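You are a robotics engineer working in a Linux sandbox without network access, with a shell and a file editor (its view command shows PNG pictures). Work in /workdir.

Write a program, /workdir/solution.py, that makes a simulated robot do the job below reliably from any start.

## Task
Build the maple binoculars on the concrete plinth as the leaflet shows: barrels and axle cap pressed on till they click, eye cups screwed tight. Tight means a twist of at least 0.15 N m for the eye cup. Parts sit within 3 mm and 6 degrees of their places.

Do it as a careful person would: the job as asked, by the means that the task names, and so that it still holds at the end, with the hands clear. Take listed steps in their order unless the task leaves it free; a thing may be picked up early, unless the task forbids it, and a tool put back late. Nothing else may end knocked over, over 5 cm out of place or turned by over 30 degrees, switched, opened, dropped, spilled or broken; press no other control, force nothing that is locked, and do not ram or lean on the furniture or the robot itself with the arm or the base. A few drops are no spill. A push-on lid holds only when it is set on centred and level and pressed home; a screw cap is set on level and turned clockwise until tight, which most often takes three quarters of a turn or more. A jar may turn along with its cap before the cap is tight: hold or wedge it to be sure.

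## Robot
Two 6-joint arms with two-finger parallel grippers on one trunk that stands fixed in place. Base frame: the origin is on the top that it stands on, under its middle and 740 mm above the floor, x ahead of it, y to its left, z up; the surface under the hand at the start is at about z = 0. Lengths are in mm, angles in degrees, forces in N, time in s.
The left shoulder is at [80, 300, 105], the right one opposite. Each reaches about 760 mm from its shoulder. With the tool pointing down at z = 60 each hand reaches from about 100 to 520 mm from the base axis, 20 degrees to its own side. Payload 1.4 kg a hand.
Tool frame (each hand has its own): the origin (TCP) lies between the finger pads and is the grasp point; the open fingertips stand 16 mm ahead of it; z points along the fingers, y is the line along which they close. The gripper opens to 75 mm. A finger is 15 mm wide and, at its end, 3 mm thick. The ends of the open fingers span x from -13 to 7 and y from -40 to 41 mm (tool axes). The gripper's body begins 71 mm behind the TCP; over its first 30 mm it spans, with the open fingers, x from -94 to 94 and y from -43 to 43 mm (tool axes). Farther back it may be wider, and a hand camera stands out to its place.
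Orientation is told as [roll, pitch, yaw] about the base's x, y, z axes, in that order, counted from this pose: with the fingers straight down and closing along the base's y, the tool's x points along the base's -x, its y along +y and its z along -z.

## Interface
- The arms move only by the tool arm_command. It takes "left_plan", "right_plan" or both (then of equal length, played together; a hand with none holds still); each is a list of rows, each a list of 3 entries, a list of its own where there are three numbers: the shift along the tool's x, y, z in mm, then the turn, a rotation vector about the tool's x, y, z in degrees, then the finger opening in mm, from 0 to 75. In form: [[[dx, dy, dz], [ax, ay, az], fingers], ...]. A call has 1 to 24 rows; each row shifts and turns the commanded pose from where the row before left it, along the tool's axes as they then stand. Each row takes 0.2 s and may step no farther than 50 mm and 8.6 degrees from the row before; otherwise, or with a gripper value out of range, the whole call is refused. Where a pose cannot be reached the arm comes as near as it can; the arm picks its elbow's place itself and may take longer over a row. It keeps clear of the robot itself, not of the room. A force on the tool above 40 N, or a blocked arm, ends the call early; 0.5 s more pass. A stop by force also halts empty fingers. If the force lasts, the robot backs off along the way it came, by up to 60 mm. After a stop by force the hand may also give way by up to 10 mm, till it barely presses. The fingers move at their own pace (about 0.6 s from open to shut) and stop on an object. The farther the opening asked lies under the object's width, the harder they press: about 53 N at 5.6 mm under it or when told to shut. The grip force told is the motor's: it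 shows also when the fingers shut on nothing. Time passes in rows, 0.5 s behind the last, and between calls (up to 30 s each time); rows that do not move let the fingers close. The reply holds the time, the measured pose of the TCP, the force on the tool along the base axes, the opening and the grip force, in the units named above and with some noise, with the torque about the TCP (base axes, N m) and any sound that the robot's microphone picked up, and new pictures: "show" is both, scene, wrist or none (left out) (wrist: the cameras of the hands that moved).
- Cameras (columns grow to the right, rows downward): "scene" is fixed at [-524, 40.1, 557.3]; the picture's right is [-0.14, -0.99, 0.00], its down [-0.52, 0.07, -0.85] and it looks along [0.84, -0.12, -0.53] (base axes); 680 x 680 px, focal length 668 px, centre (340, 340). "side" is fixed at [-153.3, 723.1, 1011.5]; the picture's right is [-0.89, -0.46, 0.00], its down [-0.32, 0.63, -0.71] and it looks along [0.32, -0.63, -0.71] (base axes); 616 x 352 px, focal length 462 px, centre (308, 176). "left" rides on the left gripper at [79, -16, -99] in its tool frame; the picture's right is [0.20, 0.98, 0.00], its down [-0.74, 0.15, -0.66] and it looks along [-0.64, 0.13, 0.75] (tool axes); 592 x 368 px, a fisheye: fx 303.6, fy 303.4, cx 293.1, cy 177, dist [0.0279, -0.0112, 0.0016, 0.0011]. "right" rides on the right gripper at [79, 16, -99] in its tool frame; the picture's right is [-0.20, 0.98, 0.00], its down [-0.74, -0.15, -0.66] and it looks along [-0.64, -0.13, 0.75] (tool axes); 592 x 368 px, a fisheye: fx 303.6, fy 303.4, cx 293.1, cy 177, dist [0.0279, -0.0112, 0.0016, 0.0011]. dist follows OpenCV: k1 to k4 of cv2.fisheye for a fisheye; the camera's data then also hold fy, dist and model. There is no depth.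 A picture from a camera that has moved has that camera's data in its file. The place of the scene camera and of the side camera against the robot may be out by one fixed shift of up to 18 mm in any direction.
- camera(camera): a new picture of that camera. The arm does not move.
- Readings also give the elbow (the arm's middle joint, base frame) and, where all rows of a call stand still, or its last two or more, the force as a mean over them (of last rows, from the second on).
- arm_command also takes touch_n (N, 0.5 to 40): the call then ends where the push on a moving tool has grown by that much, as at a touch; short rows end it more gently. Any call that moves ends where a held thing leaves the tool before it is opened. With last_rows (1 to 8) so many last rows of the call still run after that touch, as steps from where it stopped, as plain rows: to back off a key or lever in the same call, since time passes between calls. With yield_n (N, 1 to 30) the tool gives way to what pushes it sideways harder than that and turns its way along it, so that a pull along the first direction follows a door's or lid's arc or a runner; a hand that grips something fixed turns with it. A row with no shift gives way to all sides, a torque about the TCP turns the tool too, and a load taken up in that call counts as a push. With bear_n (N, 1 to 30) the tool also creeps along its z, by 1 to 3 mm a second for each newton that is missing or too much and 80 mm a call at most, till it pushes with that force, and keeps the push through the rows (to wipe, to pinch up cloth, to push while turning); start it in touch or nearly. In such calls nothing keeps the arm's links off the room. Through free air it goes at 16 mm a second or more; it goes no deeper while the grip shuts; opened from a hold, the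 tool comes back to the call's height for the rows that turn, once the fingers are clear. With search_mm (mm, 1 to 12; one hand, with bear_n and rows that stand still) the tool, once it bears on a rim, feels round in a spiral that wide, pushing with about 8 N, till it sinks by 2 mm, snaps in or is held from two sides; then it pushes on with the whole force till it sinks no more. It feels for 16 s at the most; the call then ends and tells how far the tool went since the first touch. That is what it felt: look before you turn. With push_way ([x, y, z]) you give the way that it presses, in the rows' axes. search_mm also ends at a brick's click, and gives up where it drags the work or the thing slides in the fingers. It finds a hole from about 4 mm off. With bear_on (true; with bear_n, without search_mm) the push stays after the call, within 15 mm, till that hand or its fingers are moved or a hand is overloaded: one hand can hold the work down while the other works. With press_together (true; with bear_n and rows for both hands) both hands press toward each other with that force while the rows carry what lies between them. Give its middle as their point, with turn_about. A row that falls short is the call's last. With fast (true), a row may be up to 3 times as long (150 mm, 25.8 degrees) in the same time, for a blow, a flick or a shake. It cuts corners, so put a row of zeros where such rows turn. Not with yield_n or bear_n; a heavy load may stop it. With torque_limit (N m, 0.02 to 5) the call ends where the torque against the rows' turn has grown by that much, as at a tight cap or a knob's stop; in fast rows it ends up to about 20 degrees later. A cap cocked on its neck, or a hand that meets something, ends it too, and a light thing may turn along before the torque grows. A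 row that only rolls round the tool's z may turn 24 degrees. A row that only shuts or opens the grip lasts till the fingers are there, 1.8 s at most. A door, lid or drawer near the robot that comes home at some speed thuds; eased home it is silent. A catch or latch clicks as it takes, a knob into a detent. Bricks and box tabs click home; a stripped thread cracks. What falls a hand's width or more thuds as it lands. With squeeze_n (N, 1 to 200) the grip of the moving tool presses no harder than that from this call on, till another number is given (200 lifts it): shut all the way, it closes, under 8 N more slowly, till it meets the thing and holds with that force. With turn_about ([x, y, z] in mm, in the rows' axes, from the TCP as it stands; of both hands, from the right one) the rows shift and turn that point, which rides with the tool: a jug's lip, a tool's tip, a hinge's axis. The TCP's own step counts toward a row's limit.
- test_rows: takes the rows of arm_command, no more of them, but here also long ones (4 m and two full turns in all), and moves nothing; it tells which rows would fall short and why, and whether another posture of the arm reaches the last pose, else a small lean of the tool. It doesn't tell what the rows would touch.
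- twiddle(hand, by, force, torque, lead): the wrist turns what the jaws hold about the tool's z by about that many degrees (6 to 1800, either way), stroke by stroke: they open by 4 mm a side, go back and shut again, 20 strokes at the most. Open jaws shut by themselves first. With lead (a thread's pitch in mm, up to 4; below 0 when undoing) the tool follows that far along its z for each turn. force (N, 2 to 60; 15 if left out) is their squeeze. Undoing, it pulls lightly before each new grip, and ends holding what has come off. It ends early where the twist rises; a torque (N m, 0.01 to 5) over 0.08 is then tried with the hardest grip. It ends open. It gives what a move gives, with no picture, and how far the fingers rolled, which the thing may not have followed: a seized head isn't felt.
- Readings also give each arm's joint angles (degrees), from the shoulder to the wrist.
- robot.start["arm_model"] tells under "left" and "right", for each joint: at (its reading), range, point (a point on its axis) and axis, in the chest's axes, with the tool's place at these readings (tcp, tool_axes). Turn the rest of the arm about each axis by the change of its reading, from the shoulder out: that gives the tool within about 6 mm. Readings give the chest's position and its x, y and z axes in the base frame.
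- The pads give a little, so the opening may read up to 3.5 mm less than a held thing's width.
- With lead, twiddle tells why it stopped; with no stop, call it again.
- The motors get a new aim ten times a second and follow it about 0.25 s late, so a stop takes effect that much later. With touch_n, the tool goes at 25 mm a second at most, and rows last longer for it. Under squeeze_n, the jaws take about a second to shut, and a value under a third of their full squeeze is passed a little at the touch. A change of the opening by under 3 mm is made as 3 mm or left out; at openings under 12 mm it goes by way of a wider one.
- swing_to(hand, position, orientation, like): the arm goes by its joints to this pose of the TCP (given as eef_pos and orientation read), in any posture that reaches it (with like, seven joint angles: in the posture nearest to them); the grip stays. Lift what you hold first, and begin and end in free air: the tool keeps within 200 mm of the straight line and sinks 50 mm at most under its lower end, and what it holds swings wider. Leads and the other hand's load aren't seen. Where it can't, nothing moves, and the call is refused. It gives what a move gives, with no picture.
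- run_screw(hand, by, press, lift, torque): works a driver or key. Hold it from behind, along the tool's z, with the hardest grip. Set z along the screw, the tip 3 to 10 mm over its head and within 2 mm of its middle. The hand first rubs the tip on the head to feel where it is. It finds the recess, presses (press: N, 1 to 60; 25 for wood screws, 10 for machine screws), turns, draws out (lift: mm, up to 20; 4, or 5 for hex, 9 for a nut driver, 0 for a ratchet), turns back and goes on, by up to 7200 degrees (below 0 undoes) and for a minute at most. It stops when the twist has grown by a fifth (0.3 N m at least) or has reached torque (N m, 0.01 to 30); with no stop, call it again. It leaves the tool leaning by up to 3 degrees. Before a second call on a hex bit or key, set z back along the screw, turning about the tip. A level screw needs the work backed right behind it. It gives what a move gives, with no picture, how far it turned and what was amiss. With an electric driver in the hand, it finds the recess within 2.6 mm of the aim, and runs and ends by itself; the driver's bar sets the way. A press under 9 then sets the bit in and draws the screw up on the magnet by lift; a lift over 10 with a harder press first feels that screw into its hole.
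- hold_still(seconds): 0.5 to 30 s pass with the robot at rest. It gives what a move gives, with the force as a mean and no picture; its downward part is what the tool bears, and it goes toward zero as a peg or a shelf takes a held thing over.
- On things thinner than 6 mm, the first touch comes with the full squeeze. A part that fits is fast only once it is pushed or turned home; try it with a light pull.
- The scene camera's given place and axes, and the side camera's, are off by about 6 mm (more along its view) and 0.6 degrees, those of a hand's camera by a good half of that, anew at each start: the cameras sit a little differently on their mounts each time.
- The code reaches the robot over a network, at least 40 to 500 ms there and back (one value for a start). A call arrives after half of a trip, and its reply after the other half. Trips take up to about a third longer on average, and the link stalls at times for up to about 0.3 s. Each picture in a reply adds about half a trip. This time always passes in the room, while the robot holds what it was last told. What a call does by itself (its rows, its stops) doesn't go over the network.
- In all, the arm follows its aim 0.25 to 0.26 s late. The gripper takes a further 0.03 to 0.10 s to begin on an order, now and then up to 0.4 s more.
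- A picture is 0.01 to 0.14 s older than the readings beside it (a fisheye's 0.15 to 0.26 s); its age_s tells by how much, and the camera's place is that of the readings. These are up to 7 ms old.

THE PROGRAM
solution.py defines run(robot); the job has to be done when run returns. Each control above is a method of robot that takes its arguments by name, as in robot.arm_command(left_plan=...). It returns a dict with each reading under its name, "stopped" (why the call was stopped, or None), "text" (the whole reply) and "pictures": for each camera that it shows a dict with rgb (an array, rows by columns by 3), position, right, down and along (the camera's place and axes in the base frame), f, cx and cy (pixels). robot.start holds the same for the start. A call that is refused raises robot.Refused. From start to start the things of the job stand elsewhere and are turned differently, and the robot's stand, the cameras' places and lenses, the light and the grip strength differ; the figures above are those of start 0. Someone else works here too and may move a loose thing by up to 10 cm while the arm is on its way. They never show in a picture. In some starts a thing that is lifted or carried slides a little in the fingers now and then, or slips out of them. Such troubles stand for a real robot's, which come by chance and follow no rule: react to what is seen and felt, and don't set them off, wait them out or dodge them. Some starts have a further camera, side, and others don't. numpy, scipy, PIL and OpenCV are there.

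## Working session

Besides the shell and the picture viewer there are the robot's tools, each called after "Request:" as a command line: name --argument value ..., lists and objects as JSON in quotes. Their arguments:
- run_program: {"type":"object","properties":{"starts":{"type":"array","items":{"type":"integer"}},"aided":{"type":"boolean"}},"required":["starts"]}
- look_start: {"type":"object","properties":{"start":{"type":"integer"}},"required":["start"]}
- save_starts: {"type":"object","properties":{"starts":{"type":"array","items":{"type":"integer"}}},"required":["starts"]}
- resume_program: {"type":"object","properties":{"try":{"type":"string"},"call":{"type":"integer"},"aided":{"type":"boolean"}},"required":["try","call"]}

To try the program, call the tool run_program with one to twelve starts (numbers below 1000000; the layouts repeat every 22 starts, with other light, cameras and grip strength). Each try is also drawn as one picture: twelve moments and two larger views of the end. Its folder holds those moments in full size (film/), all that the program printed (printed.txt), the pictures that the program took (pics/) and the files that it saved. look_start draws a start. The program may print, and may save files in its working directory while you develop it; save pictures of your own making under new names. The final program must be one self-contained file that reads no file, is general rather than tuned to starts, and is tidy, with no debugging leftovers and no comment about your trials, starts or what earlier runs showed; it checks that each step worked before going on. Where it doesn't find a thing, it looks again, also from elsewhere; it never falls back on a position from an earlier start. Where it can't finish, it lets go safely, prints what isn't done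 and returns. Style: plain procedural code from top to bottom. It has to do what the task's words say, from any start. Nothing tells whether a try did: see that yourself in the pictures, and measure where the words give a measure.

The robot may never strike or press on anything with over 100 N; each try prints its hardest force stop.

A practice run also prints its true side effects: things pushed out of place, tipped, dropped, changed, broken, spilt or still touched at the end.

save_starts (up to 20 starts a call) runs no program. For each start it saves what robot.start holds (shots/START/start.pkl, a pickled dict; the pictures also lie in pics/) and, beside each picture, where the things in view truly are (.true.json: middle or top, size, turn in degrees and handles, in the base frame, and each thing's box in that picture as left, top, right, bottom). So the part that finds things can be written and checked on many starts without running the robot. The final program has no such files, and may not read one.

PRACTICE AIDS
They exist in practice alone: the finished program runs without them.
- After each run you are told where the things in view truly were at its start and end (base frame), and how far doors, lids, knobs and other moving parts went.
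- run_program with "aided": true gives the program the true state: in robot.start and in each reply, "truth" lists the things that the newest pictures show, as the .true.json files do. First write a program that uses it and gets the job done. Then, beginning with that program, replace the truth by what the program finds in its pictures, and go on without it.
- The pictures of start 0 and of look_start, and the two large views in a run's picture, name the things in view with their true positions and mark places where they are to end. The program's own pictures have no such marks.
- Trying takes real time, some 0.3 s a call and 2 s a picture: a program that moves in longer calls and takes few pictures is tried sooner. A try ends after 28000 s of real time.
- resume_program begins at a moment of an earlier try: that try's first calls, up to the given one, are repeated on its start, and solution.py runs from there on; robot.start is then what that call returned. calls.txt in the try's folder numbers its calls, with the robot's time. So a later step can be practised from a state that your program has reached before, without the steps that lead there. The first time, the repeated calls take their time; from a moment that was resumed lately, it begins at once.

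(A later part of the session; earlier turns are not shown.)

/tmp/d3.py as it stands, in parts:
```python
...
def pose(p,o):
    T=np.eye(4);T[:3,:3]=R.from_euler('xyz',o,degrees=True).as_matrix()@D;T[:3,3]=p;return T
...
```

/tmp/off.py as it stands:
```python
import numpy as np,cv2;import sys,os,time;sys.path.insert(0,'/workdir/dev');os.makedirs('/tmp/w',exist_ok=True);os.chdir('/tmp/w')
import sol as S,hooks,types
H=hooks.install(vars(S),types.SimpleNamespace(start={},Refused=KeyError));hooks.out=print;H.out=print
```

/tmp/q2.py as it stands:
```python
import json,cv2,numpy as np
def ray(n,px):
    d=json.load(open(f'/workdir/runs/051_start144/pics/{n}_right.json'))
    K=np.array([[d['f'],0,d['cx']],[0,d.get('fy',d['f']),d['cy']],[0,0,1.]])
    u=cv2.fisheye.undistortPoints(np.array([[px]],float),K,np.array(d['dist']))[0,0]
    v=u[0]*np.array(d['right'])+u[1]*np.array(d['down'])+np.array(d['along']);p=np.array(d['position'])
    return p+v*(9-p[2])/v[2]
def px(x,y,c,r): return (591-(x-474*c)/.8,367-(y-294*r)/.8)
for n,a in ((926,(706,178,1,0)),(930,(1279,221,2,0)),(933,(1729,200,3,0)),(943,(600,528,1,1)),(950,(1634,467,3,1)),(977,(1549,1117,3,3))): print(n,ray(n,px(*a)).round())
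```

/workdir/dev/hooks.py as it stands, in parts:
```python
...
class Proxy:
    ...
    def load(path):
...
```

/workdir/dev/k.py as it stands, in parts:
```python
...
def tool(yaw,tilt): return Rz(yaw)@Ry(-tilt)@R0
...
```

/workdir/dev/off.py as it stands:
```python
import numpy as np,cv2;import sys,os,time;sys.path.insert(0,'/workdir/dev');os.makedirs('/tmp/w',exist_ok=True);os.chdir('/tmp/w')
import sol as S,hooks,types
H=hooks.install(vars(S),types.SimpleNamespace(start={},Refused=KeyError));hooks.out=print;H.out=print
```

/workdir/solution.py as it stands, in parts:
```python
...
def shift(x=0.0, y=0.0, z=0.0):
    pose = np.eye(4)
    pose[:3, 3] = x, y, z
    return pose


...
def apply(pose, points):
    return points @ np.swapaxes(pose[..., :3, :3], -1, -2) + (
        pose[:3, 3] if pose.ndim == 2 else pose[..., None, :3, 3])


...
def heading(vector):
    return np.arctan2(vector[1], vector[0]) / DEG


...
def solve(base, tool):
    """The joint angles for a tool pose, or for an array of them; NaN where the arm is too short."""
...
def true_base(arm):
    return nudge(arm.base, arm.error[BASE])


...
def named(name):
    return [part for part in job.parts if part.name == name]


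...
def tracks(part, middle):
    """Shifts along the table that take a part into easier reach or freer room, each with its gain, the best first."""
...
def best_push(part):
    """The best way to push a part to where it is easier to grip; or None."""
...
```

View /tmp/a.png

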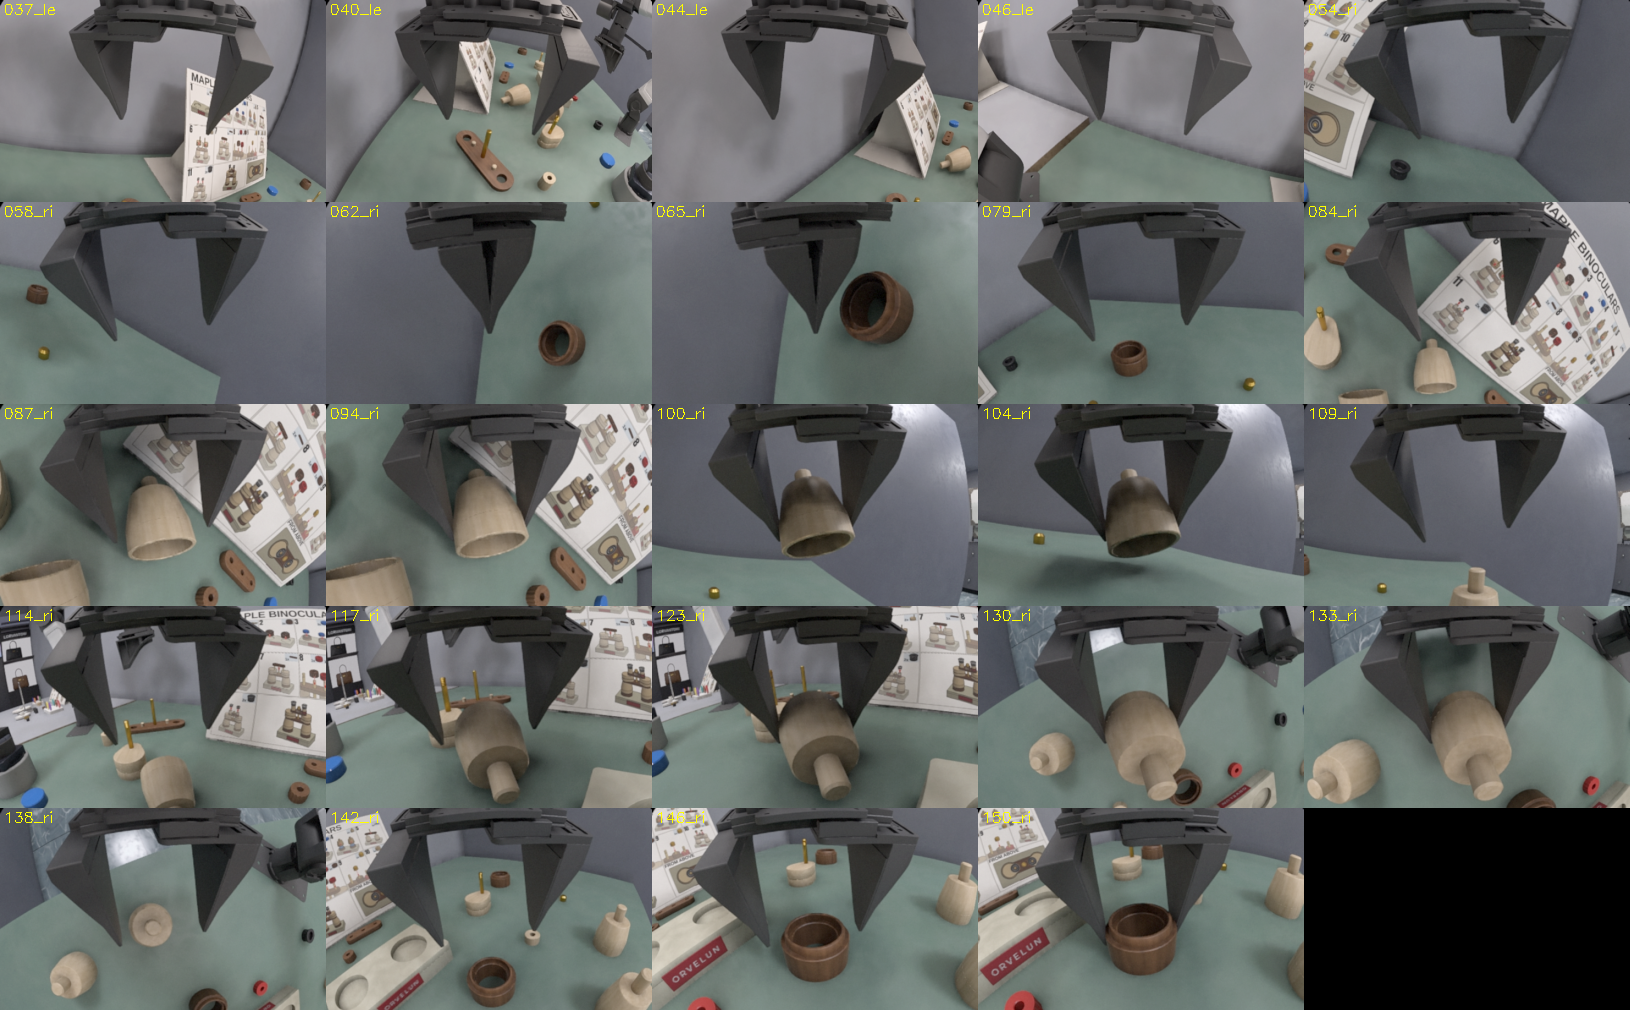

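```bash
cd /workdir && sed -n 70,95p runs/040_start56/log.txt | cut -c1-240; sed -n 70,100p runs/038_start34/log.txt | cut -c1-240; grep -l push_along runs/04*/log.txt runs/03[5-9]*/log.txt | while read f; do echo $f; grep -n "best_push -> [rl]\|push_along\|move_nearer ->" $f | cut -c1-200; done | head -150
```

```text
[108]  look r 18 HELD 94% step [-0.12 -0.04 -0.1   0.   -0.19  0.01] pli0:89 bar1:94
[114]  look r 18  pli0:94
[114] move_nearer -> True [ 262.92 -499.11   -0.02] slant 0.1
[114] move_nearer eye cup
[114]  best_move -> None
[114]  best_push -> right cost 25 tip [23.  0. 19.] track [-65.   0.] q [  2.  61.  65.  -3.  -4. 103.] tilt 58
[114]  push_along eye cup [ 737.04 -221.66]
[118]   look r 18  
[121]   look r 18  cup16:82
[122]   settle 0 steps [0.4  0.41 1.35 0.13 0.01 0.19] -> [0.4  0.41 1.35 0.13 0.01 0.19] 0.5
[126]  push_along -> F [-0.6, 0.3, -2.0]
[126] move_nearer -> True [ 737.68 -221.52   -0.07] slant 0.0
[126] search ['eye cup']
[128]  look r 18  
[128] carry_out === 0 lens hood cpu 30 real 362
[128]  pick right lens hood2 at [ 336. -356.] slant 0 w 56 cost 5.6 tilt 17 q [-10.   1. 126.  38.   5.  19.] -> [ 327. -175.   22.] slant 0 q [ 25.   2. 120.  42.  -0.   0.]
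[131]   look r 18  pli0:96
[133]   look r 18  pli0:91 hoo2:81
[136]   settle 2 steps [ 0.3  -0.53 -2.05  0.03  0.16 -0.24] -> [-0.27 -0.84 -0.76  0.03  0.07 -0.12] 0.7
[138]   look r 18  pli0:89 hoo2:81
[139]  pick -> width 54.0 in hand off plan [-0.39  1.98  1.22  0.02 -0.01  0.25]
[139]  put_on lens hood
[141]   look r 18 HELD 76% step [-0.09  0.    0.25  0.06 -0.04  0.01] pli0:89 hoo2:76
[144]   look r 18 HELD 80% step [-0.    0.02  0.14  0.1   0.02 -0.01] pli0:84 hoo2:81
[147]    settle 2 steps [-1.62  0.14 -0.92 -0.09  0.08 -0.11] -> [-0.24  1.06  0.18  0.05 -0.4  -0.03] 0.9
[147]   level_out -> al/ac [-0.08 -1.09] over-top 4.3 over-seat 14.3 tilt [ 0.39 -0.07] yaw 0.0 F [-0.3, -0.3, -1.3] w 54.0
[103]  look r 18  pli0:76
[103] move_nearer -> True [ 226.2  -470.89   -0.01] slant 0.1
[103] move_nearer eye cup
[103]  best_move -> None
[103]  best_push -> right cost 31 tip [23. -0. 19.] track [-65.   0.] q [  2.  61.  65.  -3.  -4. 103.] tilt 58
[103]  best_move -> None
[103]  best_push -> right cost 31 tip [23. -0. 19.] track [-65.   0.] q [  2.  61.  65.  -3.  -4. 103.] tilt 58
[103]  best_move -> None
[103]  best_push -> right cost 31 tip [23. -0. 19.] track [-65.   0.] q [  2.  61.  65.  -3.  -4. 103.] tilt 58
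[103]  best_move -> None
[103]  best_push -> right cost 31 tip [23. -0. 19.] track [-65.   0.] q [  2.  61.  65.  -3.  -4. 103.] tilt 58
[103]  push_along eye cup [ 740.96 -227.47]
[107]   look r 18  
[110]   look r 18  cup17:75
[112]   settle 1 steps [-1.03  0.84 -3.45 -0.05  0.27  0.06] -> [ 1.26 -0.04 -0.12 -0.02 -0.62 -0.31] 0.7
[116]  push_along -> F [-0.2, 1.4, -0.6]
[116] move_nearer -> True [ 740.64 -227.53   -0.06] slant 0.0
[116] search ['eye cup']
[119]  look r 17  
[122]  look r 17  
[124]  look r 17  
[126]  look r 17  
[129]  look r 17  
[131]  look r 17  
[133]  look r 17  
[135]  look r 17  
[137]  look r 17  
[139]  look r 17  
[141]  look r 17  
[144]  look r 17  
[146]  look r 17  
runs/040_start46/log.txt
40:[42]  best_push -> right cost 26 tip [ 22. -22.  16.] track [-46.  46.] q [ -15.   71.   39.   24.    3. -102.] tilt 48
42:[42]  best_push -> right cost 3 tip [ 35. -10.  12.] track [-63.  17.] q [-13.  69.  50.   5.   4. -87.] tilt 58
54:[69] move_nearer -> True [ 711.87 -511.69   -0.  ] slant 0.0
57:[69]  best_push -> right cost 3 tip [ 35. -10.  12.] track [-63.  17.] q [-13.  68.  51.   4.   4. -87.] tilt 58
58:[69]  push_along lens [ 711.87 -511.69]
62:[80]  push_along -> F [-2.0, 0.6, -0.5]
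63:[80] move_nearer -> True [ 711.5  -511.49    0.03] slant 0.0
77:[102] move_nearer -> True [ 269.57 -459.24    0.06] slant 0.0
89:[125] move_nearer -> True [ 481.89 -456.85    0.07] slant 0.0
92:[125]  best_push -> right cost 31 tip [  9. -33.   7.] track [-17.  63.] q [  -0.   73.   35.   25.    1. -103.] tilt 48
94:[125]  best_push -> right cost 4 tip [28. -0. 11.] track [-65.   0.] q [-6. 75. 38. 11. -4. 88.] tilt 58
104:[131]  best_push -> right cost 4 tip [28. -0. 11.] track [-65.   0.] q [-6. 75. 38. 11. -4. 88.] tilt 58
116:[154] move_nearer -> True [ 768.56 -320.04    0.09] slant 0.1
119:[154]  best_push -> right cost 4 tip [28. -0. 11.] track [-65.   0.] q [-6. 75. 38. 11. -4. 88.] tilt 58
120:[154]  push_along short eyepiece [ 768.56 -320.04]
124:[166]  push_along -> F [-2.4, 1.1, -1.6]
125:[166] move_nearer -> True [ 768.77 -319.84    0.06] slant 0.1
runs/040_start48/log.txt
39:[38]  best_push -> right cost 9 tip [ 37. -10.  12.] track [-63.  17.] q [-4. 75. 40.  5. -4. 87.] tilt 61
40:[38]  push_along lens [ 761.85 -280.33]
44:[51]  push_along -> F [0.6, -0.7, 0.0]
45:[51] move_nearer -> True [ 759.29 -280.42    0.1 ] slant 0.0
59:[82] move_nearer -> True [133.99 100.22  -0.02] slant 0.1
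71:[105] move_nearer -> True [ 343.43 -477.93    0.02] slant 0.0
74:[105]  best_push -> right cost 23 tip [27. 27.  4.] track [-46. -46.] q [ -7.  77.  38.   5.   5. -87.] tilt 61
75:[105]  push_along yoke [ 760.74 -475.75]
79:[116]  push_along -> F [-1.1, 0.0, -0.9]
80:[116] move_nearer -> True [ 760.26 -475.53   -0.06] slant 0.1
85:[119]  best_push -> right cost 16 tip [ 19. -32.   4.] track [-32.  56.] q [-24.  76.  38.   5.  -5.  87.] tilt 61
86:[119]  push_along yoke [ 743.85 -507.27]
90:[129]  push_along -> F [-0.8, 0.6, -0.4]
91:[129] move_nearer -> True [ 744.15 -507.21   -0.01] slant 0.1
runs/040_start56/log.txt
39:[41]  best_push -> right cost 1 tip [ 42. -11.  26.] track [-63.  17.] q [-19.  70.  39.  18.  -3.  88.] tilt 54
40:[41]  push_along lens hood [ 717.02 -471.12]
45:[53]  push_along -> F [-1.0, 0.2, -0.7]
46:[53] move_nearer -> True [ 715.53 -470.94    0.03] slant 0.1
60:[85] move_nearer -> True [ 84.77 109.27  -0.11] slant 0.0
72:[114] move_nearer -> True [ 262.92 -499.11   -0.02] slant 0.1
75:[114]  best_push -> right cost 25 tip [23.  0. 19.] track [-65.   0.] q [  2.  61.  65.  -3.  -4. 103.] tilt 58
76:[114]  push_along eye cup [ 737.04 -221.66]
80:[126]  push_along -> F [-0.6, 0.3, -2.0]
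81:[126] move_nearer -> True [ 737.68 -221.52   -0.07] slant 0.0
runs/041_start47/log.txt
61:[91]  best_push -> left cost 20 tip [ 0. 55. 17.] track [ -0. -65.] q [-77.   7. 114.  60.   1.   1.] tilt 0
62:[91]  push_along prism housing [117.6    2.49]
66:[105]  push_along -> F [0.6, -1.9, 1.8]
67:[105] move_nearer -> True [117.78   2.96  24.1 ] slant 90.1
81:[134] move_nearer -> True [ 329.11 -546.04   -0.05] slant 0.0
116:[199] move_nearer -> True [ 240.   -497.54    0.  ] slant 0.0
140:[242] move_nearer -> True [ 354.14 -518.77   -0.02] slant 0.0
175:[300] move_nearer -> True [121.65 -36.34  -0.01] slant 0.0
236:[435] move_nearer -> True [205.35  25.94   0.03] slant 0.0
runs/041_start48/log.txt
77:[117] move_nearer -> True [ 282.37 -501.78    0.03] slant 0.0
92:[138]  best_push -> right cost 26 tip [-17.  10.   1.] track [ 56. -33.] q [ 21.  32.  88.  61.  -0. -82.] tilt 0
93:[138]  push_along axle cap [ 452.14 -211.13]
103:[147]  best_push -> right cost 29 tip [ 18. -32.   1.] track [-32.  56.] q [  14.   35.   83.   63.   -0. -102.] tilt 0
105:[147]  best_push -> right cost 29 tip [ 18. -32.   1.] track [-32.  56.] q [  14.   35.   83.   63.   -0. -102.] tilt 0
107:[147]  best_push -> right cost 29 tip [ 18. -32.   1.] track [-32.  56.] q [  14.   35.   83.   63.   -0. -102.] tilt 0
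108:[147]  push_along axle cap [ 455.31 -208.62]
134:[199] move_nearer -> True [ 328.74 -580.99   -0.  ] slant 0.0
214:[334]  best_push -> right cost 30 tip [-19.  13.  11.] track [ 56. -33.] q [ 25.  25.  96.  61.  -0. -97.] tilt 0
216:[334]  best_push -> right cost 30 tip [-19.  13.  11.] track [ 56. -33.] q [ 25.  25.  96.  61.  -0. -97.] tilt 0
218:[334]  best_push -> right cost 30 tip [-19.  13.  11.] track [ 56. -33.] q [ 25.  25.  96.  61.  -0. -97.] tilt 0
219:[334]  push_along eye cup [ 426.75 -194.41]
223:[348]  push_along -> F [-3.4, -0.9, -2.4]
224:[348] move_nearer -> True [ 427.13 -194.72   12.23] slant 83.8
238:[371] move_nearer -> True [ 372.87 -482.78   13.04] slant 82.0
255:[397] move_nearer -> True [ 374.59 -482.85    0.  ] slant 0.0
runs/041_start49/log.txt
85:[129]  best_push -> left cost 9 tip [-49.  44.  19.] track [ 56. -33.] q [-91. -20. 136.  64.   1. -79.] tilt 0
86:[129]  push_along prism housing [53.6  87.54]
93:[135]  best_push -> left cost 11 tip [-28.  22.  20.] track [ 33. -56.] q [-115.  -28.  140.   67.    1.   87.] tilt 0
94:[135]  push_along prism housing [ 58.   127.99]
98:[147]  push_along -> F [0.1, 1.1, 0.3]
99:[147] move_nearer -> True [ 57.89 126.77  20.74] slant 84.4
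105:[152]  best_push -> right cost 14 tip [-54.  12.  17.] track [ 56. -33.] q [90. 28. 84. 67. -0. 87.] tilt 0
106:[152]  push_along prism housing [75.3  79.41]
110:[166]  push_along -> F [-0.3, -1.1, -0.4]
111:[166] move_nearer -> True [75.14 79.33 23.7 ] slant 89.7
125:[190] move_nearer -> True [ 280.77 -461.68   -0.03] slant 0.1
172:[278] move_nearer -> True [ 300.75 -549.72   -0.  ] slant 0.0
308:[514] move_nearer -> True [151.02  34.27  -0.01] slant 0.0
333:[554] move_nearer -> True [246.2   48.47   0.  ] slant 0.0
runs/041_start51/log.txt
294:[535]  best_push -> left cost 24 tip [53. 16. 17.] track [-35.   0.] q [17. 22. 95. 64. -0. 80.] tilt 0
295:[535]  push_along prism housing [319.38 432.28]
runs/041_start53/log.txt
154:[249]  best_push -> right cost 10 tip [ 16. -18.   1.] track [-56.  32.] q [-40.  36. 107. -17.   5. -87.] tilt 54
155:[249]  push_along axle cap [ 454.06 -686.55]
159:[259]  push_along -> F [-0.4, 0.7, -1.8]
160:[259] move_nearer -> True [ 451.87 -684.2     7.5 ] slant 90.3
205:[352]  best_push -> left cost 1 tip [-30.   3.   5.] track [ 56. -33.] q [-27. -14. 140.  56.   0.  79.] tilt 0
206:[352]  push_along long eyepiece [257.17 252.73]
210:[365]  push_along -> F [0.2, 0.1, -0.4]
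211:[365] move_nearer -> True [256.83 253.05  11.02] slant 89.3
232:[419] move_nearer -> True [ 129.01 -628.91   -0.  ] slant 0.0
runs/042_start46/log.txt
66:[86] move_nearer -> True [ 279.09 -516.51    0.01] slant 0.0
91:[129] move_nearer -> True [ 322.66 -569.08    0.01] slant 0.0
121:[173]  best_push -> right cost 23 tip [-10. -36.  -7.] track [17. 63.] q [ -51.   42.   72.   67.    1. -101.] tilt 0
122:[173]  push_along eye cup [ 313.11 -643.87]
126:[183]  push_along -> F [-2.6, 2.1, -3.2]
127:[183] move_nearer -> True [ 312.18 -643.43   17.54] slant 179.4
139:[186] move_nearer -> False [ 332.19 -583.21   17.05] slant 179.7
150:[188] move_nearer -> False [ 332.19 -583.21   17.05] slant 179.7
161:[189] move_nearer -> False [ 332.19 -583.21   17.05] slant 179.7
172:[190] move_nearer -> False [ 332.19 -583.21   17.05] slant 179.7
183:[191] move_nearer -> False [ 332.19 -583.21   17.05] slant 179.7
194:[192] move_nearer -> False [ 332.19 -583.21   17.05] slant 179.7
205:[193] move_nearer -> False [ 332.19 -583.21   17.05] slant 179.7
216:[194] move_nearer -> False [ 332.19 -583.21   17.05] slant 179.7
227:[195] move_nearer -> False [ 332.19 -583.21   17.05] slant 179.7
238:[197] move_nearer -> False [ 332.19 -583.21   17.05] slant 179.7
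249:[198] move_nearer -> False [ 332.19 -583.21   17.05] slant 179.7
260:[199] move_nearer -> False [ 332.19 -583.21   17.05] slant 179.7
284:[226] move_nearer -> False [ 332.2  -583.21   17.05] slant 179.7
295:[227] move_nearer -> False [ 332.2  -583.21   17.05] slant 179.7
306:[228] move_nearer -> False [ 332.2  -583.21   17.05] slant 179.7
317:[229] move_nearer -> False [ 332.2  -583.21   17.05] slant 179.7
328:[230] move_nearer -> False [ 332.2  -583.21   17.05] slant 179.7
339:[231] move_nearer -> False [ 332.2  -583.21   17.05] slant 179.7
350:[233] move_nearer -> False [ 332.2  -583.21   17.05] slant 179.7
361:[234] move_nearer -> False [ 332.2  -583.21   17.05] slant 179.7
372:[235] move_nearer -> False [ 332.2  -583.21   17.05] slant 179.7
383:[236] move_nearer -> False [ 332.2  -583.21   17.05] slant 179.7
394:[237] move_nearer -> False [ 332.2  -583.21   17.05] slant 179.7
405:[238] move_nearer -> False [ 332.2  -583.21   17.05] slant 179.7
runs/042_start51/log.txt
57:[80]  best_push -> left cost 24 tip [  9. -33.  10.] track [ 0. 65.] q [  1.  15. 110.  56.   0.  77.] tilt 0
58:[80]  push_along eye cup [346.19 387.15]
62:[91]  push_along -> F [1.9, 1.0, 0.2]
63:[91] move_nearer -> True [346.36 387.16  12.59] slant 84.2
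77:[113] move_nearer -> True [160.61 610.63  -0.02] slant 0.0
101:[155] move_nearer -> True [159.75 610.77   0.02] slant 0.0
126:[200] move_nearer -> True [193.   593.96  -0.01] slant 0.0
runs/042_start54/log.txt
71:[109] move_nearer -> True [ 113.14 -623.82   13.03] slant 82.0
88:[139] move_nearer -> True [ 151.41 -612.72    0.01] slant 0.0
104:[159]  best_push -> right cost 21 tip [ 36. -10.  -7.] track [-63.  17.] q [-64.  45.  66.  70.   1. 102.] tilt 0
105:[159]  push_along eye cup [ 262.3  -690.81]
109:[171]  push_along -> F [-0.2, 1.0, -1.4]
110:[171] move_nearer -> True [ 261.27 -690.3    18.12] slant 179.8
122:[173] move_nearer -> False [ 196.11 -674.84   17.17] slant 179.7
133:[174] move_nearer -> False [ 196.11 -674.84   17.17] slant 179.7
144:[176] move_nearer -> False [ 196.11 -674.84   17.17] slant 179.7
155:[177] move_nearer -> False [ 196.11 -674.84   17.17] slant 179.7
166:[178] move_nearer -> False [ 196.11 -674.84   17.17] slant 179.7
```

```bash
cd /workdir && cat > /tmp/q3.py <<'E'
exec(open('/tmp/off.py').read())
np.set_printoptions(precision=1,suppress=True,linewidth=220)
H.verbose=False
H.say=lambda *a:None
import hooks;hooks.out=lambda *a:None
for snap in ('040_start56/st/0114_move_nearer',):
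    H.load(snap)
    J=S.job;step=J.steps[16]
    part=max([p for p in S.named('eye cup') if not p.built],key=lambda p:p.pose[0,3])
    J.tried=[]
    print(snap,part.pose[:3,3],[(l.pose[:3,3],S.heading(l.pose[:,1])) for l in J.leaflet],J.walls)
    b=J.leaflet[0].pose
    print('corner',S.apply(b,np.array([0,-211,0.])),S.apply(b,np.array([0,211,0.])),'stand',S.apply(J.leaflet[1].pose,np.array([192,-211,0.])))
    for y in (-200,-210,-220,-230,-240):
        row=[]
        for x in (700,715,730,738,745,755,765):
            part.pose=S.shift(x,y)
            r=S.best_push(part)
            row.append('%22s'%('-' if not r else 'c%.0f t%.0f,%.0f z%.0f q6 %.0f'%(r.cost,*r.track[:2],(part.pose@r.tool@[.7,0,16,1])[2],S.solve(S.true_base(r.arm),part.pose@r.tool)[5])))
        print(y,' '.join(row))
    for x,y in((732,-209),(738,-227),(745,-222)):
        part.pose=S.shift(x,y);print(x,y,[(round(g,1),t[:2].round()) for g,t in S.tracks(part,np.array([x,y,18.]))])
E
time python3 /tmp/q3.py; sed -n 1357,1452p solution.py
```

```text
040_start56/st/0114_move_nearer [ 737.  -221.7   -0. ] [(array([524., -56.,   0.]), np.float64(134.5)), (array([524., -56.,   0.]), np.float64(134.5))] [[   1.    -0.  1087. ]
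 [   0.     1.   523. ]
 [   0.7   -0.7 1050.6]
 [   0.7   -0.7 1033. ]
 [  -0.    -1.   891. ]
 [   0.6   -0.8 1050.2]
 [   0.7    0.7  541.4]
 [   0.7    0.7  540.9]]
corner [ 671.9 -206.5    0. ] [376.1  94.5   0. ] stand [808.8 -71.9   0. ]
-200                      -                      -                      -                      -                      -                      -                      -
-210 c10 t-56,-33 z17 q6 88 c16 t-56,-33 z19 q6 103  c40 t-34,9 z17 q6 103                      -                      -                      -                      -
-220 c-1 t-63,-17 z11 q6 87  c9 t-63,-17 z17 q6 88  c29 t-65,0 z17 q6 103 c34 t-30,17 z11 q6 102 c38 t-30,17 z17 q6 102 c39 t-25,25 z15 q6 102                      -
-230 c-0 t-63,-17 z11 q6 87  c6 t-63,-17 z15 q6 88  c14 t-65,0 z15 q6 103  c18 t-65,0 z17 q6 103  c23 t-65,0 z19 q6 103 c31 t-25,25 z11 q6 102 c39 t-25,25 z17 q6 103
-240 c-0 t-63,-17 z11 q6 87  c3 t-63,-17 z11 q6 87 c10 t-63,-17 z17 q6 88  c12 t-65,0 z15 q6 103 c17 t-63,17 z15 q6 102 c19 t-56,32 z11 q6 102 c21 t-56,32 z15 q6 102
732 -209 [(np.float64(27.5), array([-56., -33.])), (np.float64(27.2), array([-46., -46.])), (np.float64(25.2), array([-63., -17.])), (np.float64(21.7), array([-33., -56.])), (np.float64(14.0), array([-17., -63.])), (np.float64(13.8), array([-25., -25.])), (np.float64(13.4), array([-30., -18.])), (np.float64(13.2), array([-18., -30.])), (np.float64(13.2), array([-34.,  -9.])), (np.float64(11.7), array([-35.,   0.])), (np.float64(9.2), array([ -9., -34.])), (np.float64(9.2), array([-65.,   0.])), (np.float64(5.6), array([ -0., -65.])), (np.float64(4.7), array([ -0., -35.])), (np.float64(4.6), array([-34.,   9.]))]
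738 -227 [(np.float64(28.6), array([-56., -33.])), (np.float64(27.0), array([-63., -17.])), (np.float64(24.6), array([-46., -46.])), (np.float64(22.5), array([-65.,   0.])), (np.float64(18.1), array([-33., -56.])), (np.float64(16.0), array([-34.,  -9.])), (np.float64(15.9), array([-30., -18.])), (np.float64(13.4), array([-25., -25.])), (np.float64(11.8), array([-35.,   0.])), (np.float64(10.7), array([-34.,   9.])), (np.float64(10.3), array([-17., -63.])), (np.float64(10.0), array([-18., -30.])), (np.float64(6.9), array([-30.,  17.])), (np.float64(5.9), array([ -9., -34.]))]
745 -222 [(np.float64(29.3), array([-56., -33.])), (np.float64(27.5), array([-63., -17.])), (np.float64(24.8), array([-46., -46.])), (np.float64(22.5), array([-65.,   0.])), (np.float64(18.3), array([-33., -56.])), (np.float64(16.0), array([-30., -18.])), (np.float64(14.5), array([-34.,  -9.])), (np.float64(13.5), array([-25., -25.])), (np.float64(13.2), array([-35.,   0.])), (np.float64(10.6), array([-34.,   9.])), (np.float64(10.5), array([-17., -63.])), (np.float64(10.1), array([-18., -30.])), (np.float64(8.9), array([-63.,  17.])), (np.float64(8.3), array([-30.,  17.])), (np.float64(6.0), array([ -9., -34.])), (np.float64(5.0), array([-25.,  25.]))]
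# ---------------------------------------------------------------- the table

CELL = 8
CELL_AXES = np.arange(-300, 1100, CELL), np.arange(-1000, 900, CELL)
CELLS = grid(*CELL_AXES, [0])
MAP_SHAPE = tuple(len(axis) for axis in CELL_AXES)


def cell_colours(view, z=0):
    """The colour that each cell of the table shows at the height z (-1 if it is not in view), and its pixel."""
    pixels = project(view, apply(inv(view.pose), CELLS + z * UP))
    open_to = within(view, pixels, 2) & (sample(view.hand, pixels) == 0)
    return np.where(open_to, sample(view.colours, pixels).astype(int), -1), pixels


def bare_cells(view):
    colours, pixels = cell_colours(view)
    plain = cv2.erode((view.colours == COLOUR_INDEX["table"]).astype(np.uint8), np.ones((3, 3)))
    return (colours >= 0) & (sample(plain, pixels) > 0) & (norm(CELLS - view.pose[:3, 3], axis=1) < 4 * view.pose[2, 3])


def table_sides(views):
    """The sides of the outline round all the table top that the pictures show."""
    bare = np.any([bare_cells(view) for view in views], 0).reshape(MAP_SHAPE).astype(np.uint8)
    _, labels, sizes, _ = cv2.connectedComponentsWithStats(cv2.morphologyEx(bare, cv2.MORPH_OPEN, np.ones((4, 4))))
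    return ConvexHull(CELLS[((labels > 0) & (sizes[labels, 4] > 0.1 * sizes[1:, 4].max())).ravel(), :2]).equations


def map_table(views, fixed):
    """The table's sides that face away from the robot count as walls. The coarser fixed cameras only add its back."""
    walls = np.array([side for side in table_sides(views) if side[0] > -0.3])
    sides = np.vstack([walls, table_sides(views + fixed)])
    job.inland = -(CELLS[:, :2] @ sides[:, :2].T + sides[:, 2]).max(1)
    job.walls = walls * [1, 1, -1] - [0, 0, 5]


def board_pose(x, y, yaw):
    return shift(x, y) @ turn(2, yaw) @ turn(1, BOARD_LEAN)


def find_leaflet(views):
    """Places the leaflet's board, wholly on the table, where the pictures show white on it and bare table round its foot."""
    def evidence(z):
        white, bare = np.zeros((2, len(CELLS)), np.float32)
        for view in views:
            colours, pixels = cell_colours(view, z)
            bright = np.log(sample(view.tone[..., 1], pixels)) > view.light + 0.25
            white += (colours > 0) & (colours <= COLOUR_INDEX["concrete"]) & bright
            bare += colours == COLOUR_INDEX["table"]
        white, bare = white.reshape(MAP_SHAPE), bare.reshape(MAP_SHAPE)
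        return np.minimum(white, 3) / 3 - 3 * np.minimum(bare, 2) / 2, np.minimum(bare, 1)

    across = np.linspace(-0.48, 0.48, 13) * BOARD_WIDTH
    probes = [(evidence(z)[0], grid([z * np.tan(BOARD_LEAN * DEG) + 4], across)) for z in (10, 60, 120, 190, 250)]
    around = np.vstack([grid([-8, -24], across), grid([10, 40], np.array([-1, 1]) * (BOARD_WIDTH / 2 + 12))])
    probes.append((evidence(0)[1], around))
    probes.append((np.minimum(job.inland, 0).reshape(MAP_SHAPE), grid([0, 150], across[[0, -1]])))
    best = (-np.inf, None)
    for yaw in np.arange(-80, 80, 1.5):
        score = np.zeros(MAP_SHAPE, np.float32)
        for image, points in probes:
            for step in np.round(points @ turn(2, yaw)[:2, :2].T / CELL).astype(int):
                score += np.roll(image, -step, (0, 1))
        if score.max() > best[0]:
            best = (score.max(), (*CELLS[score.argmax(), :2], yaw))
    x, y, yaw = best[1]
    job.leaflet = [fixture(BOARD, board_pose(x, y, yaw)), fixture(STAND, shift(x, y) @ turn(2, yaw))]


def free_room(ignore=None):
    """How far each cell of the table top lies from its edge and from all that stands on it."""
    room, top = job.inland.copy(), job.inland > 0
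    for thing in job.parts + job.fixtures + job.leaflet:
        if not thing.holder and thing is not ignore:
            for z in (5, 25):
                room[top] = np.minimum(room[top], distance_to(thing.form.layers, apply(inv(thing.pose), CELLS[top] + z * UP)))
    return room


def label_sign(views):
    """How plainly the pictures show the red label on the plinth's -y side (above 0) or on its +y side."""
    plinth, total = named("plinth")[0], 0
    for view, side in itertools.product(views, (-1, 1)):
        place_camera(view)
        pose, redness = seen_pose(view, plinth), []
        for along in (np.arange(-18, 19, 4), np.r_[-70:-39:6, 40:71:6]):
            points = grid(along, [side * 45.4], (13, 16, 19))
            pixels = project(view, apply(pose, points[in_sight(view, plinth, pose, points)]))
            if len(pixels) > 12:
                tone = sample(view.tone, pixels)
                redness.append(np.percentile(np.log(tone[:, 0] / tone[:, 1]), 60))
        eye = inv(pose)[:3, 3]
        if len(redness) == 2 and side * unit(eye)[1] > 0.3:
            total -= side * np.clip((redness[0] - redness[1] - 0.1) / 0.1, -1, 2) * min(1, 300 / norm(eye))
    return total

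real	0m6.813s
user	0m6.921s
sys	0m0.072s
```

```bash
cd /workdir && cat >> /tmp/q2.py <<'E'
def ray0(n,px_,z=0):
    d=json.load(open(f'/workdir/runs/051_start144/pics/{n}_right.json'))
    K=np.array([[d['f'],0,d['cx']],[0,d.get('fy',d['f']),d['cy']],[0,0,1.]])
    u=cv2.fisheye.undistortPoints(np.array([[px_]],float),K,np.array(d['dist']))[0,0]
    v=u[0]*np.array(d['right'])+u[1]*np.array(d['down'])+np.array(d['along']);p=np.array(d['position'])
    return p+v*(z-p[2])/v[2]
print('corner')
for n,a in ((926,(663,196,1,0)),(930,(1349,190,2,0)),(933,(1857,127,3,0)),(943,(548,551,1,1)),(950,(1607,490,3,1)),(977,(1497,1139,3,3))): print(n,ray0(n,px(*a)).round())
E
python3 /tmp/q2.py; cat > /tmp/q4.py <<'E'
exec(open('/tmp/off.py').read())
import glob
np.set_printoptions(precision=1,suppress=True,linewidth=220)
for r in ('035_start34','037_start34','038_start34','040_start56'):
    f=sorted(glob.glob(f'/workdir/runs/{r}/st/*'))
    if not f: continue
    try: H.load(f[0].split('/runs/')[1])
    except Exception as e: print(r,e);continue
    J=S.job;b=J.leaflet[0].pose
    print(r,b[:3,3],S.heading(b[:,1]),'corner',S.apply(b,np.array([0,-211,0.])),[p.pose[:2,3] for p in S.named('eye cup')])
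E
python3 /tmp/q4.py; grep -i -h "leaflet\|board" shots/12/pics/*.true.json | cut -c1-300 | head -3; python3 - <<'E'
import json
d=json.load(open('/workdir/shots/12/pics/000_scene.true.json'))
L=d if isinstance(d,list) else d.get('things',d)
print([ (t['name'],t['centre']) for t in L])
E
sed -n 102,254p solution.py; sed -n 362,408p solution.py
```

```text
926 [ 738. -234.    9.]
930 [ 748. -223.    9.]
933 [ 748. -220.    9.]
943 [ 734. -207.    9.]
950 [ 729. -210.    9.]
977 [ 732. -210.    9.]
corner
926 [ 670. -214.    0.]
930 [ 677. -204.    0.]
933 [ 674. -202.    0.]
943 [ 672. -207.    0.]
950 [ 670. -211.    0.]
977 [ 672. -208.    0.]
035_start34 [524. -64.   0.] 134.5 corner [ 671.9 -214.5    0. ] [array([ 156.1, -178.4]), array([ 738.6, -229.4])]
037_start34 [524. -64.   0.] 135.99999999999997 corner [ 675.8 -210.6    0. ] [array([ 154.8, -177.2]), array([ 738.3, -227. ])]
038_start34 [524. -64.   0.] 135.99999999999997 corner [ 675.8 -210.6    0. ] [array([ 155.4, -179. ]), array([ 738.2, -227.6])]
040_start56 [524. -56.   0.] 134.5 corner [ 671.9 -206.5    0. ] [array([ 154.4, -176.2]), array([ 737.1, -225.4])]
[('concrete plinth', [365.0, -215.0, 16.0]), ('axle bridge', [277.0, 183.0, 37.0]), ('eyepiece yoke', [507.0, -106.0, 6.0]), ('lens hood', [336.0, -358.0, 17.0]), ('objective lens', [86.0, -48.0, 8.0]), ('prism housing', [231.0, 27.0, 39.0]), ('lens hood', [717.0, -470.0, 17.0]), ('objective lens', [585.0, -214.0, 8.0]), ('prism housing', [531.0, -372.0, 39.0]), ('long eyepiece', [170.0, 130.0, 13.0]), ('short eyepiece', [405.0, -438.0, 7.0]), ('dioptre ring', [286.0, -264.0, 6.0]), ('focus ring', [427.0, -107.0, 7.0]), ('maple barrel', [279.0, -71.0, 24.0]), ('eye cup', [158.0, -176.0, 9.0]), ('maple barrel', [377.0, -3.0, 24.0])]
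# ---------------------------------------------------------------- the shapes of the parts

AROUND = turn(2, np.arange(1, 360, 2))[:, :2, 0]
CHAMFER = 0.4


def solid(z0, z1, r0, r1=None, x=(0, 0), y=0, narrow=0.0, holes=(), chamfers=(CHAMFER, CHAMFER)):
    """A layer of a part: all within a radius of a flat core, less round holes (x, radius).

    The radius goes from r0 at the bottom to r1 at the top, and loses narrow per mm of x.
    The outer edges at the bottom and at the top lose the chamfers.
    """
    return Record(z0=z0, z1=z1, r0=r0, r1=r0 if r1 is None else r1, x0=x[0], x1=x[1], y=y,
                  narrow=narrow, holes=holes, chamfers=chamfers)


def side_distance(layer, points):
    x, y, z = points[..., 0], np.abs(points[..., 1]), points[..., 2]
    core = np.minimum(np.maximum(x - 1.08 * layer.narrow * y, layer.x0), layer.x1)
    radius = layer.r0 - layer.narrow * (core - layer.x0)
    if layer.r1 != layer.r0:
        radius = radius + np.interp(z, [layer.z0, layer.z1], [0, layer.r1 - layer.r0])
    return np.hypot(x - core, np.maximum(y - layer.y, 0)) - radius


def distance_to(layers, points):
    """The signed distance of points from a shape whose holes are filled."""
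    nearest = np.full(points.shape[:-1], np.inf)
    for layer in layers:
        side = side_distance(layer, points)
        level = np.maximum(layer.z0 - points[..., 2], points[..., 2] - layer.z1)
        both = np.hypot(np.maximum(side, 0), np.maximum(level, 0))
        nearest = np.minimum(nearest, both + np.minimum(np.maximum(side, level), 0))
    return nearest


def filled(layers, points):
    result = np.zeros(len(points), bool)
    for layer in layers:
        inside = (side_distance(layer, points) < 0) & (points[:, 2] > layer.z0) & (points[:, 2] < layer.z1)
        for x, radius in layer.holes:
            inside &= np.hypot(points[:, 0] - x, points[:, 1]) > radius
        result |= inside
    return result


def outline(layer, radius):
    """The points of a layer's outline that face the directions AROUND."""
    x = np.where(AROUND[:, 0] > layer.narrow, layer.x1, layer.x0)
    core = np.c_[x, np.sign(AROUND[:, 1]) * layer.y]
    return core + AROUND * (radius - layer.narrow * (x - layer.x0))[:, None]


def spread(loop, z, spacing):
    """Evenly spaced points on a closed line at height z, with their tangents."""
    loop = np.vstack([loop, loop[:1]])
    length = np.r_[0, np.cumsum(norm(np.diff(loop, axis=0), axis=1))]
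    count = int(np.clip(length[-1] / spacing, 12, 110))
    at = (np.arange(count) + 0.5) * length[-1] / count
    before, after = (np.c_[np.interp(at + d, length, loop[:, 0]), np.interp(at + d, length, loop[:, 1]),
                           np.full(count, z)] for d in (-0.3, 0.3))
    return (before + after) / 2, unit(after - before) * length[-1] / count


def rims(layers):
    """Points on a shape's edges, tangents as long as their spacing, and for outer corners the faces' normals and chamfer."""
    found = []
    for layer in layers:
        for z, radius, outer in zip((layer.z0, layer.z1), (layer.r0, layer.r1), layer.chamfers):
            for loop, chamfer in [(outline(layer, radius), outer)] + [(AROUND * r + [x, 0], CHAMFER) for x, r in layer.holes]:
                on, along = spread(loop, z, 2.5)
                faces = np.stack([np.cross(unit(along), UP), np.tile(UP, (len(on), 1))], 1)
                signs = grid((-1, 1), (-1, 1))
                inside = np.array([filled(layers, on - (sign * [0.5, 0.1]) @ faces) for sign in signs]).T
                faces *= (inside @ signs * (inside.sum(1, keepdims=True) == 1))[..., None]
                edge = inside.sum(1) % 2 == 1
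                found.append((on[edge], along[edge], faces[edge], np.full((edge.sum(), 1), chamfer)))
    return [np.concatenate(column) for column in zip(*found)]


def packing(layers):
    """Balls that cover a shape's surface, as rows of x, y, z and radius."""
    rows = []
    for layer in layers:
        radius = max(layer.r0, layer.r1)
        spans = ((layer.x0 - radius, layer.x1 + radius), (-layer.y - radius, layer.y + radius), (layer.z0, layer.z1))
        rows.append(grid(*[np.linspace(a + 3, b - 3, int((b - a) / 9) + 2) if b - a > 9 else [(a + b) / 2]
                           for a, b in spans]))
    centres = np.vstack(rows)
    centres = centres[np.abs(distance_to(layers, centres) + 4) < 5]
    return np.c_[centres, np.full(len(centres), 5)]


def touch_down(form, pose):
    """The pose lowered or raised till a shape touches the table."""
    return shift(z=-apply(pose, form.skin)[:, 2].min()) @ pose


def tipped(form, angle, side):
    """The pose of a shape on the table that is tipped by an angle, towards a heading in its own axes."""
    return touch_down(form, turn(1, angle) @ turn(2, -side))


def shape(colour, layers, period=0, falls=()):
    """A kind of part. It looks alike every period degrees about its z (0: round).

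    falls gives the angle and the side to which it is tipped, for each way that it may lie.
    """
    hulls = [np.vstack([np.c_[outline(layer, r)[::6], np.full(30, z)]
                        for z, r in ((layer.z0, layer.r0), (layer.z1, layer.r1))]) for layer in layers]
    skin = np.vstack(hulls)
    middle = (skin.min(0) + skin.max(0)) / 2
    form = Record(colour=colour, layers=layers, period=period, rims=rims(layers), balls=packing(layers), hulls=hulls,
                  body=[hull for hull, layer in zip(hulls, layers) if layer.r0 + layer.y > 5],
                  skin=skin, middle=middle, size=norm(skin - middle, axis=1).max())
    form.fallen = [tipped(form, *fall) for fall in falls]
    return form


def ring(colour, radius, height):
    return shape(colour, [solid(0, height, radius, holes=[(0, 4.4)], chamfers=(0.4, 0.7))], falls=[(90, 0)])


BARREL_X, PIN_X = 52, 32  # from the middle of the plinth to a barrel and to an eyepiece pin
SHAPES = {
    "plinth": shape("concrete", [
        solid(0, 22, 4.2, x=(-90.8, 90.8), y=40.8, chamfers=(0.1, 0)),
        solid(22, 32, 4.2, x=(-90.8, 90.8), y=40.8, holes=[(-BARREL_X, 28.5), (BARREL_X, 28.5)])], period=180),
    "lens hood": shape("walnut", [
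        solid(0, 25.7, 27.9, holes=[(0, 18)]), solid(25.7, 32.9, 23.4, holes=[(0, 21.2)], chamfers=(0, 0.2))], falls=[(90, 0)]),
    "lens": shape("blue", [solid(0, 15, 20.5, chamfers=(1, 1.3))], falls=[(90, 0)]),
    "barrel": shape("maple", [
        solid(0, 15.2, 27.9, 28, holes=[(0, 24.6)], chamfers=(0.2, 0)), solid(15.2, 19.4, 28, 28.1),
        solid(19.4, 52, 28.1, 21.8, chamfers=(0, 0.7)), solid(52, 75, 8, chamfers=(0, 1.3))], falls=[(100.6, 0)]),
    "bridge": shape("walnut", [
        solid(0, 10, 20.7, x=(-BARREL_X, BARREL_X), holes=[(-BARREL_X, 8.6), (BARREL_X, 8.6)], chamfers=(0.4, 0.6)),
        solid(10, 19, 3.9, x=(-30, -30), chamfers=(0, 1.2)), solid(10, 19, 3.9, x=(30, 30), chamfers=(0, 1.2)),
        solid(10, 74, 3.75, chamfers=(0, 1.2))], period=180, falls=[(105, 90)]),
    "prism housing": shape("maple", [
        solid(0, 31.8, 23.8, x=(0, 20), narrow=0.37, chamfers=(0.1, 0.5)),
        solid(31.8, 78, 3.75, x=(20, 20), chamfers=(0, 1.5))], period=360, falls=[(90, 68.3), (90, -68.3), (90, 180)]),
    "yoke": shape("walnut", [
        solid(0, 11, 14.8, x=(-PIN_X, PIN_X), holes=[(-PIN_X, 4.6), (0, 4.6), (PIN_X, 4.6)], chamfers=(0.4, 0.6))], period=180),
    "focus ring": ring("walnut", 13.1, 13),
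    "dioptre ring": ring("red", 13.1, 12),
    "axle cap": shape("brass", [solid(0, 10.3, 7.8), solid(10.3, 14.3, 7.8, 4.8)], falls=[(90, 0)]),
    "long eyepiece": ring("maple", 11.95, 25.9),
    "short eyepiece": ring("maple", 11.95, 13.8),
    "eye cup": shape("black", [
        solid(0, 10, 13.2, holes=[(0, 4.35)]), solid(10, 17.8, 12.8, 15.6, holes=[(0, 9)])], falls=[(82, 0), (180, 0)]),
}
PAIRED = ("lens hood", "lens", "barrel", "prism housing", "eye cup")

# ---------------------------------------------------------------- the shape of the hand

# Cuts through a finger: z, x of its back, and its inner and outer face counted from the half opening.
FINGER = np.array([(16, -5.5, 0, 2.7), (-10.8, -29, 1.2, 7.6), (-33, -48, 2.1, 16.7), (-58, -80, 3, 27)])
FINGER_FRONT = 7
PINCH = shift(0.7, 0, 10)  # the point between the pads that is put on a part's axis


def convex(corners):
    return Record(corners=corners, faces=np.unique(ConvexHull(corners).equations.round(4), axis=0))


def finger_piece(cuts, side):
    return convex(np.vstack([grid([back, FINGER_FRONT], [side * inner, side * outer], [z])
                             for z, back, inner, outer in cuts]))


FINGER_PIECES = [(side, finger_piece(cuts, side)) for side in (-1, 1) for cuts in (FINGER[:2], FINGER[1:])]
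HAND_PIECES = FINGER_PIECES + [(0, convex(grid([-10, 14], [-66, 66], [-100, -58])))]


def balls_along(start, end, radius, side=0, spacing=None):
    """Rows of x, y, z, radius, and the share of the half opening by which they move along y."""
    count = int(np.ceil(norm(np.subtract(end, start)) / (spacing or radius))) + 1
    return np.c_[np.linspace(start, end, count), np.tile([radius, side], (count, 1))]


def finger_balls(side):
    rows = []
    for z in (14.6, 11, 6, 0, -7, -15, -25, -36, -48, -58):
        back, inner, outer = (np.interp(-z, -FINGER[:, 0], FINGER[:, i]) for i in (1, 2, 3))
        radius, y = (outer - inner) / 2, side * (outer + inner) / 2
        rows.append(balls_along((back + radius, y, z), (FINGER_FRONT - radius, y, z), radius, side, 2 * radius + 1.5))
    return np.vstack(rows)


def hand_balls(camera):
    body = [balls_along((-72, y, -80), (-8, y, -80), 24, side=y / 41, spacing=32) for y in (-22, -7, 7, 22)]
    return np.vstack([finger_balls(-1), finger_balls(1)] + body + [
        balls_along((-44, 0, -120), (-44, 0, -166), 42), balls_along(camera, camera, 22),
        balls_along((0, camera[1], -130), (60, camera[1], -112), 14, spacing=20)])


LINK_BALLS = {1: balls_along((0, 0, 70), (0, 0, 230), 40),
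              2: np.vstack([balls_along((0, 0, 0), (-55, 0, 25), 60), balls_along((-60, 0, 65), (-60, 0, 245), 40)]),
              3: np.vstack([balls_along((0, 0, 37), (0, 0, 74), 40), balls_along((-35, 0, 74), (-60, 0, 74), 38)])}
```

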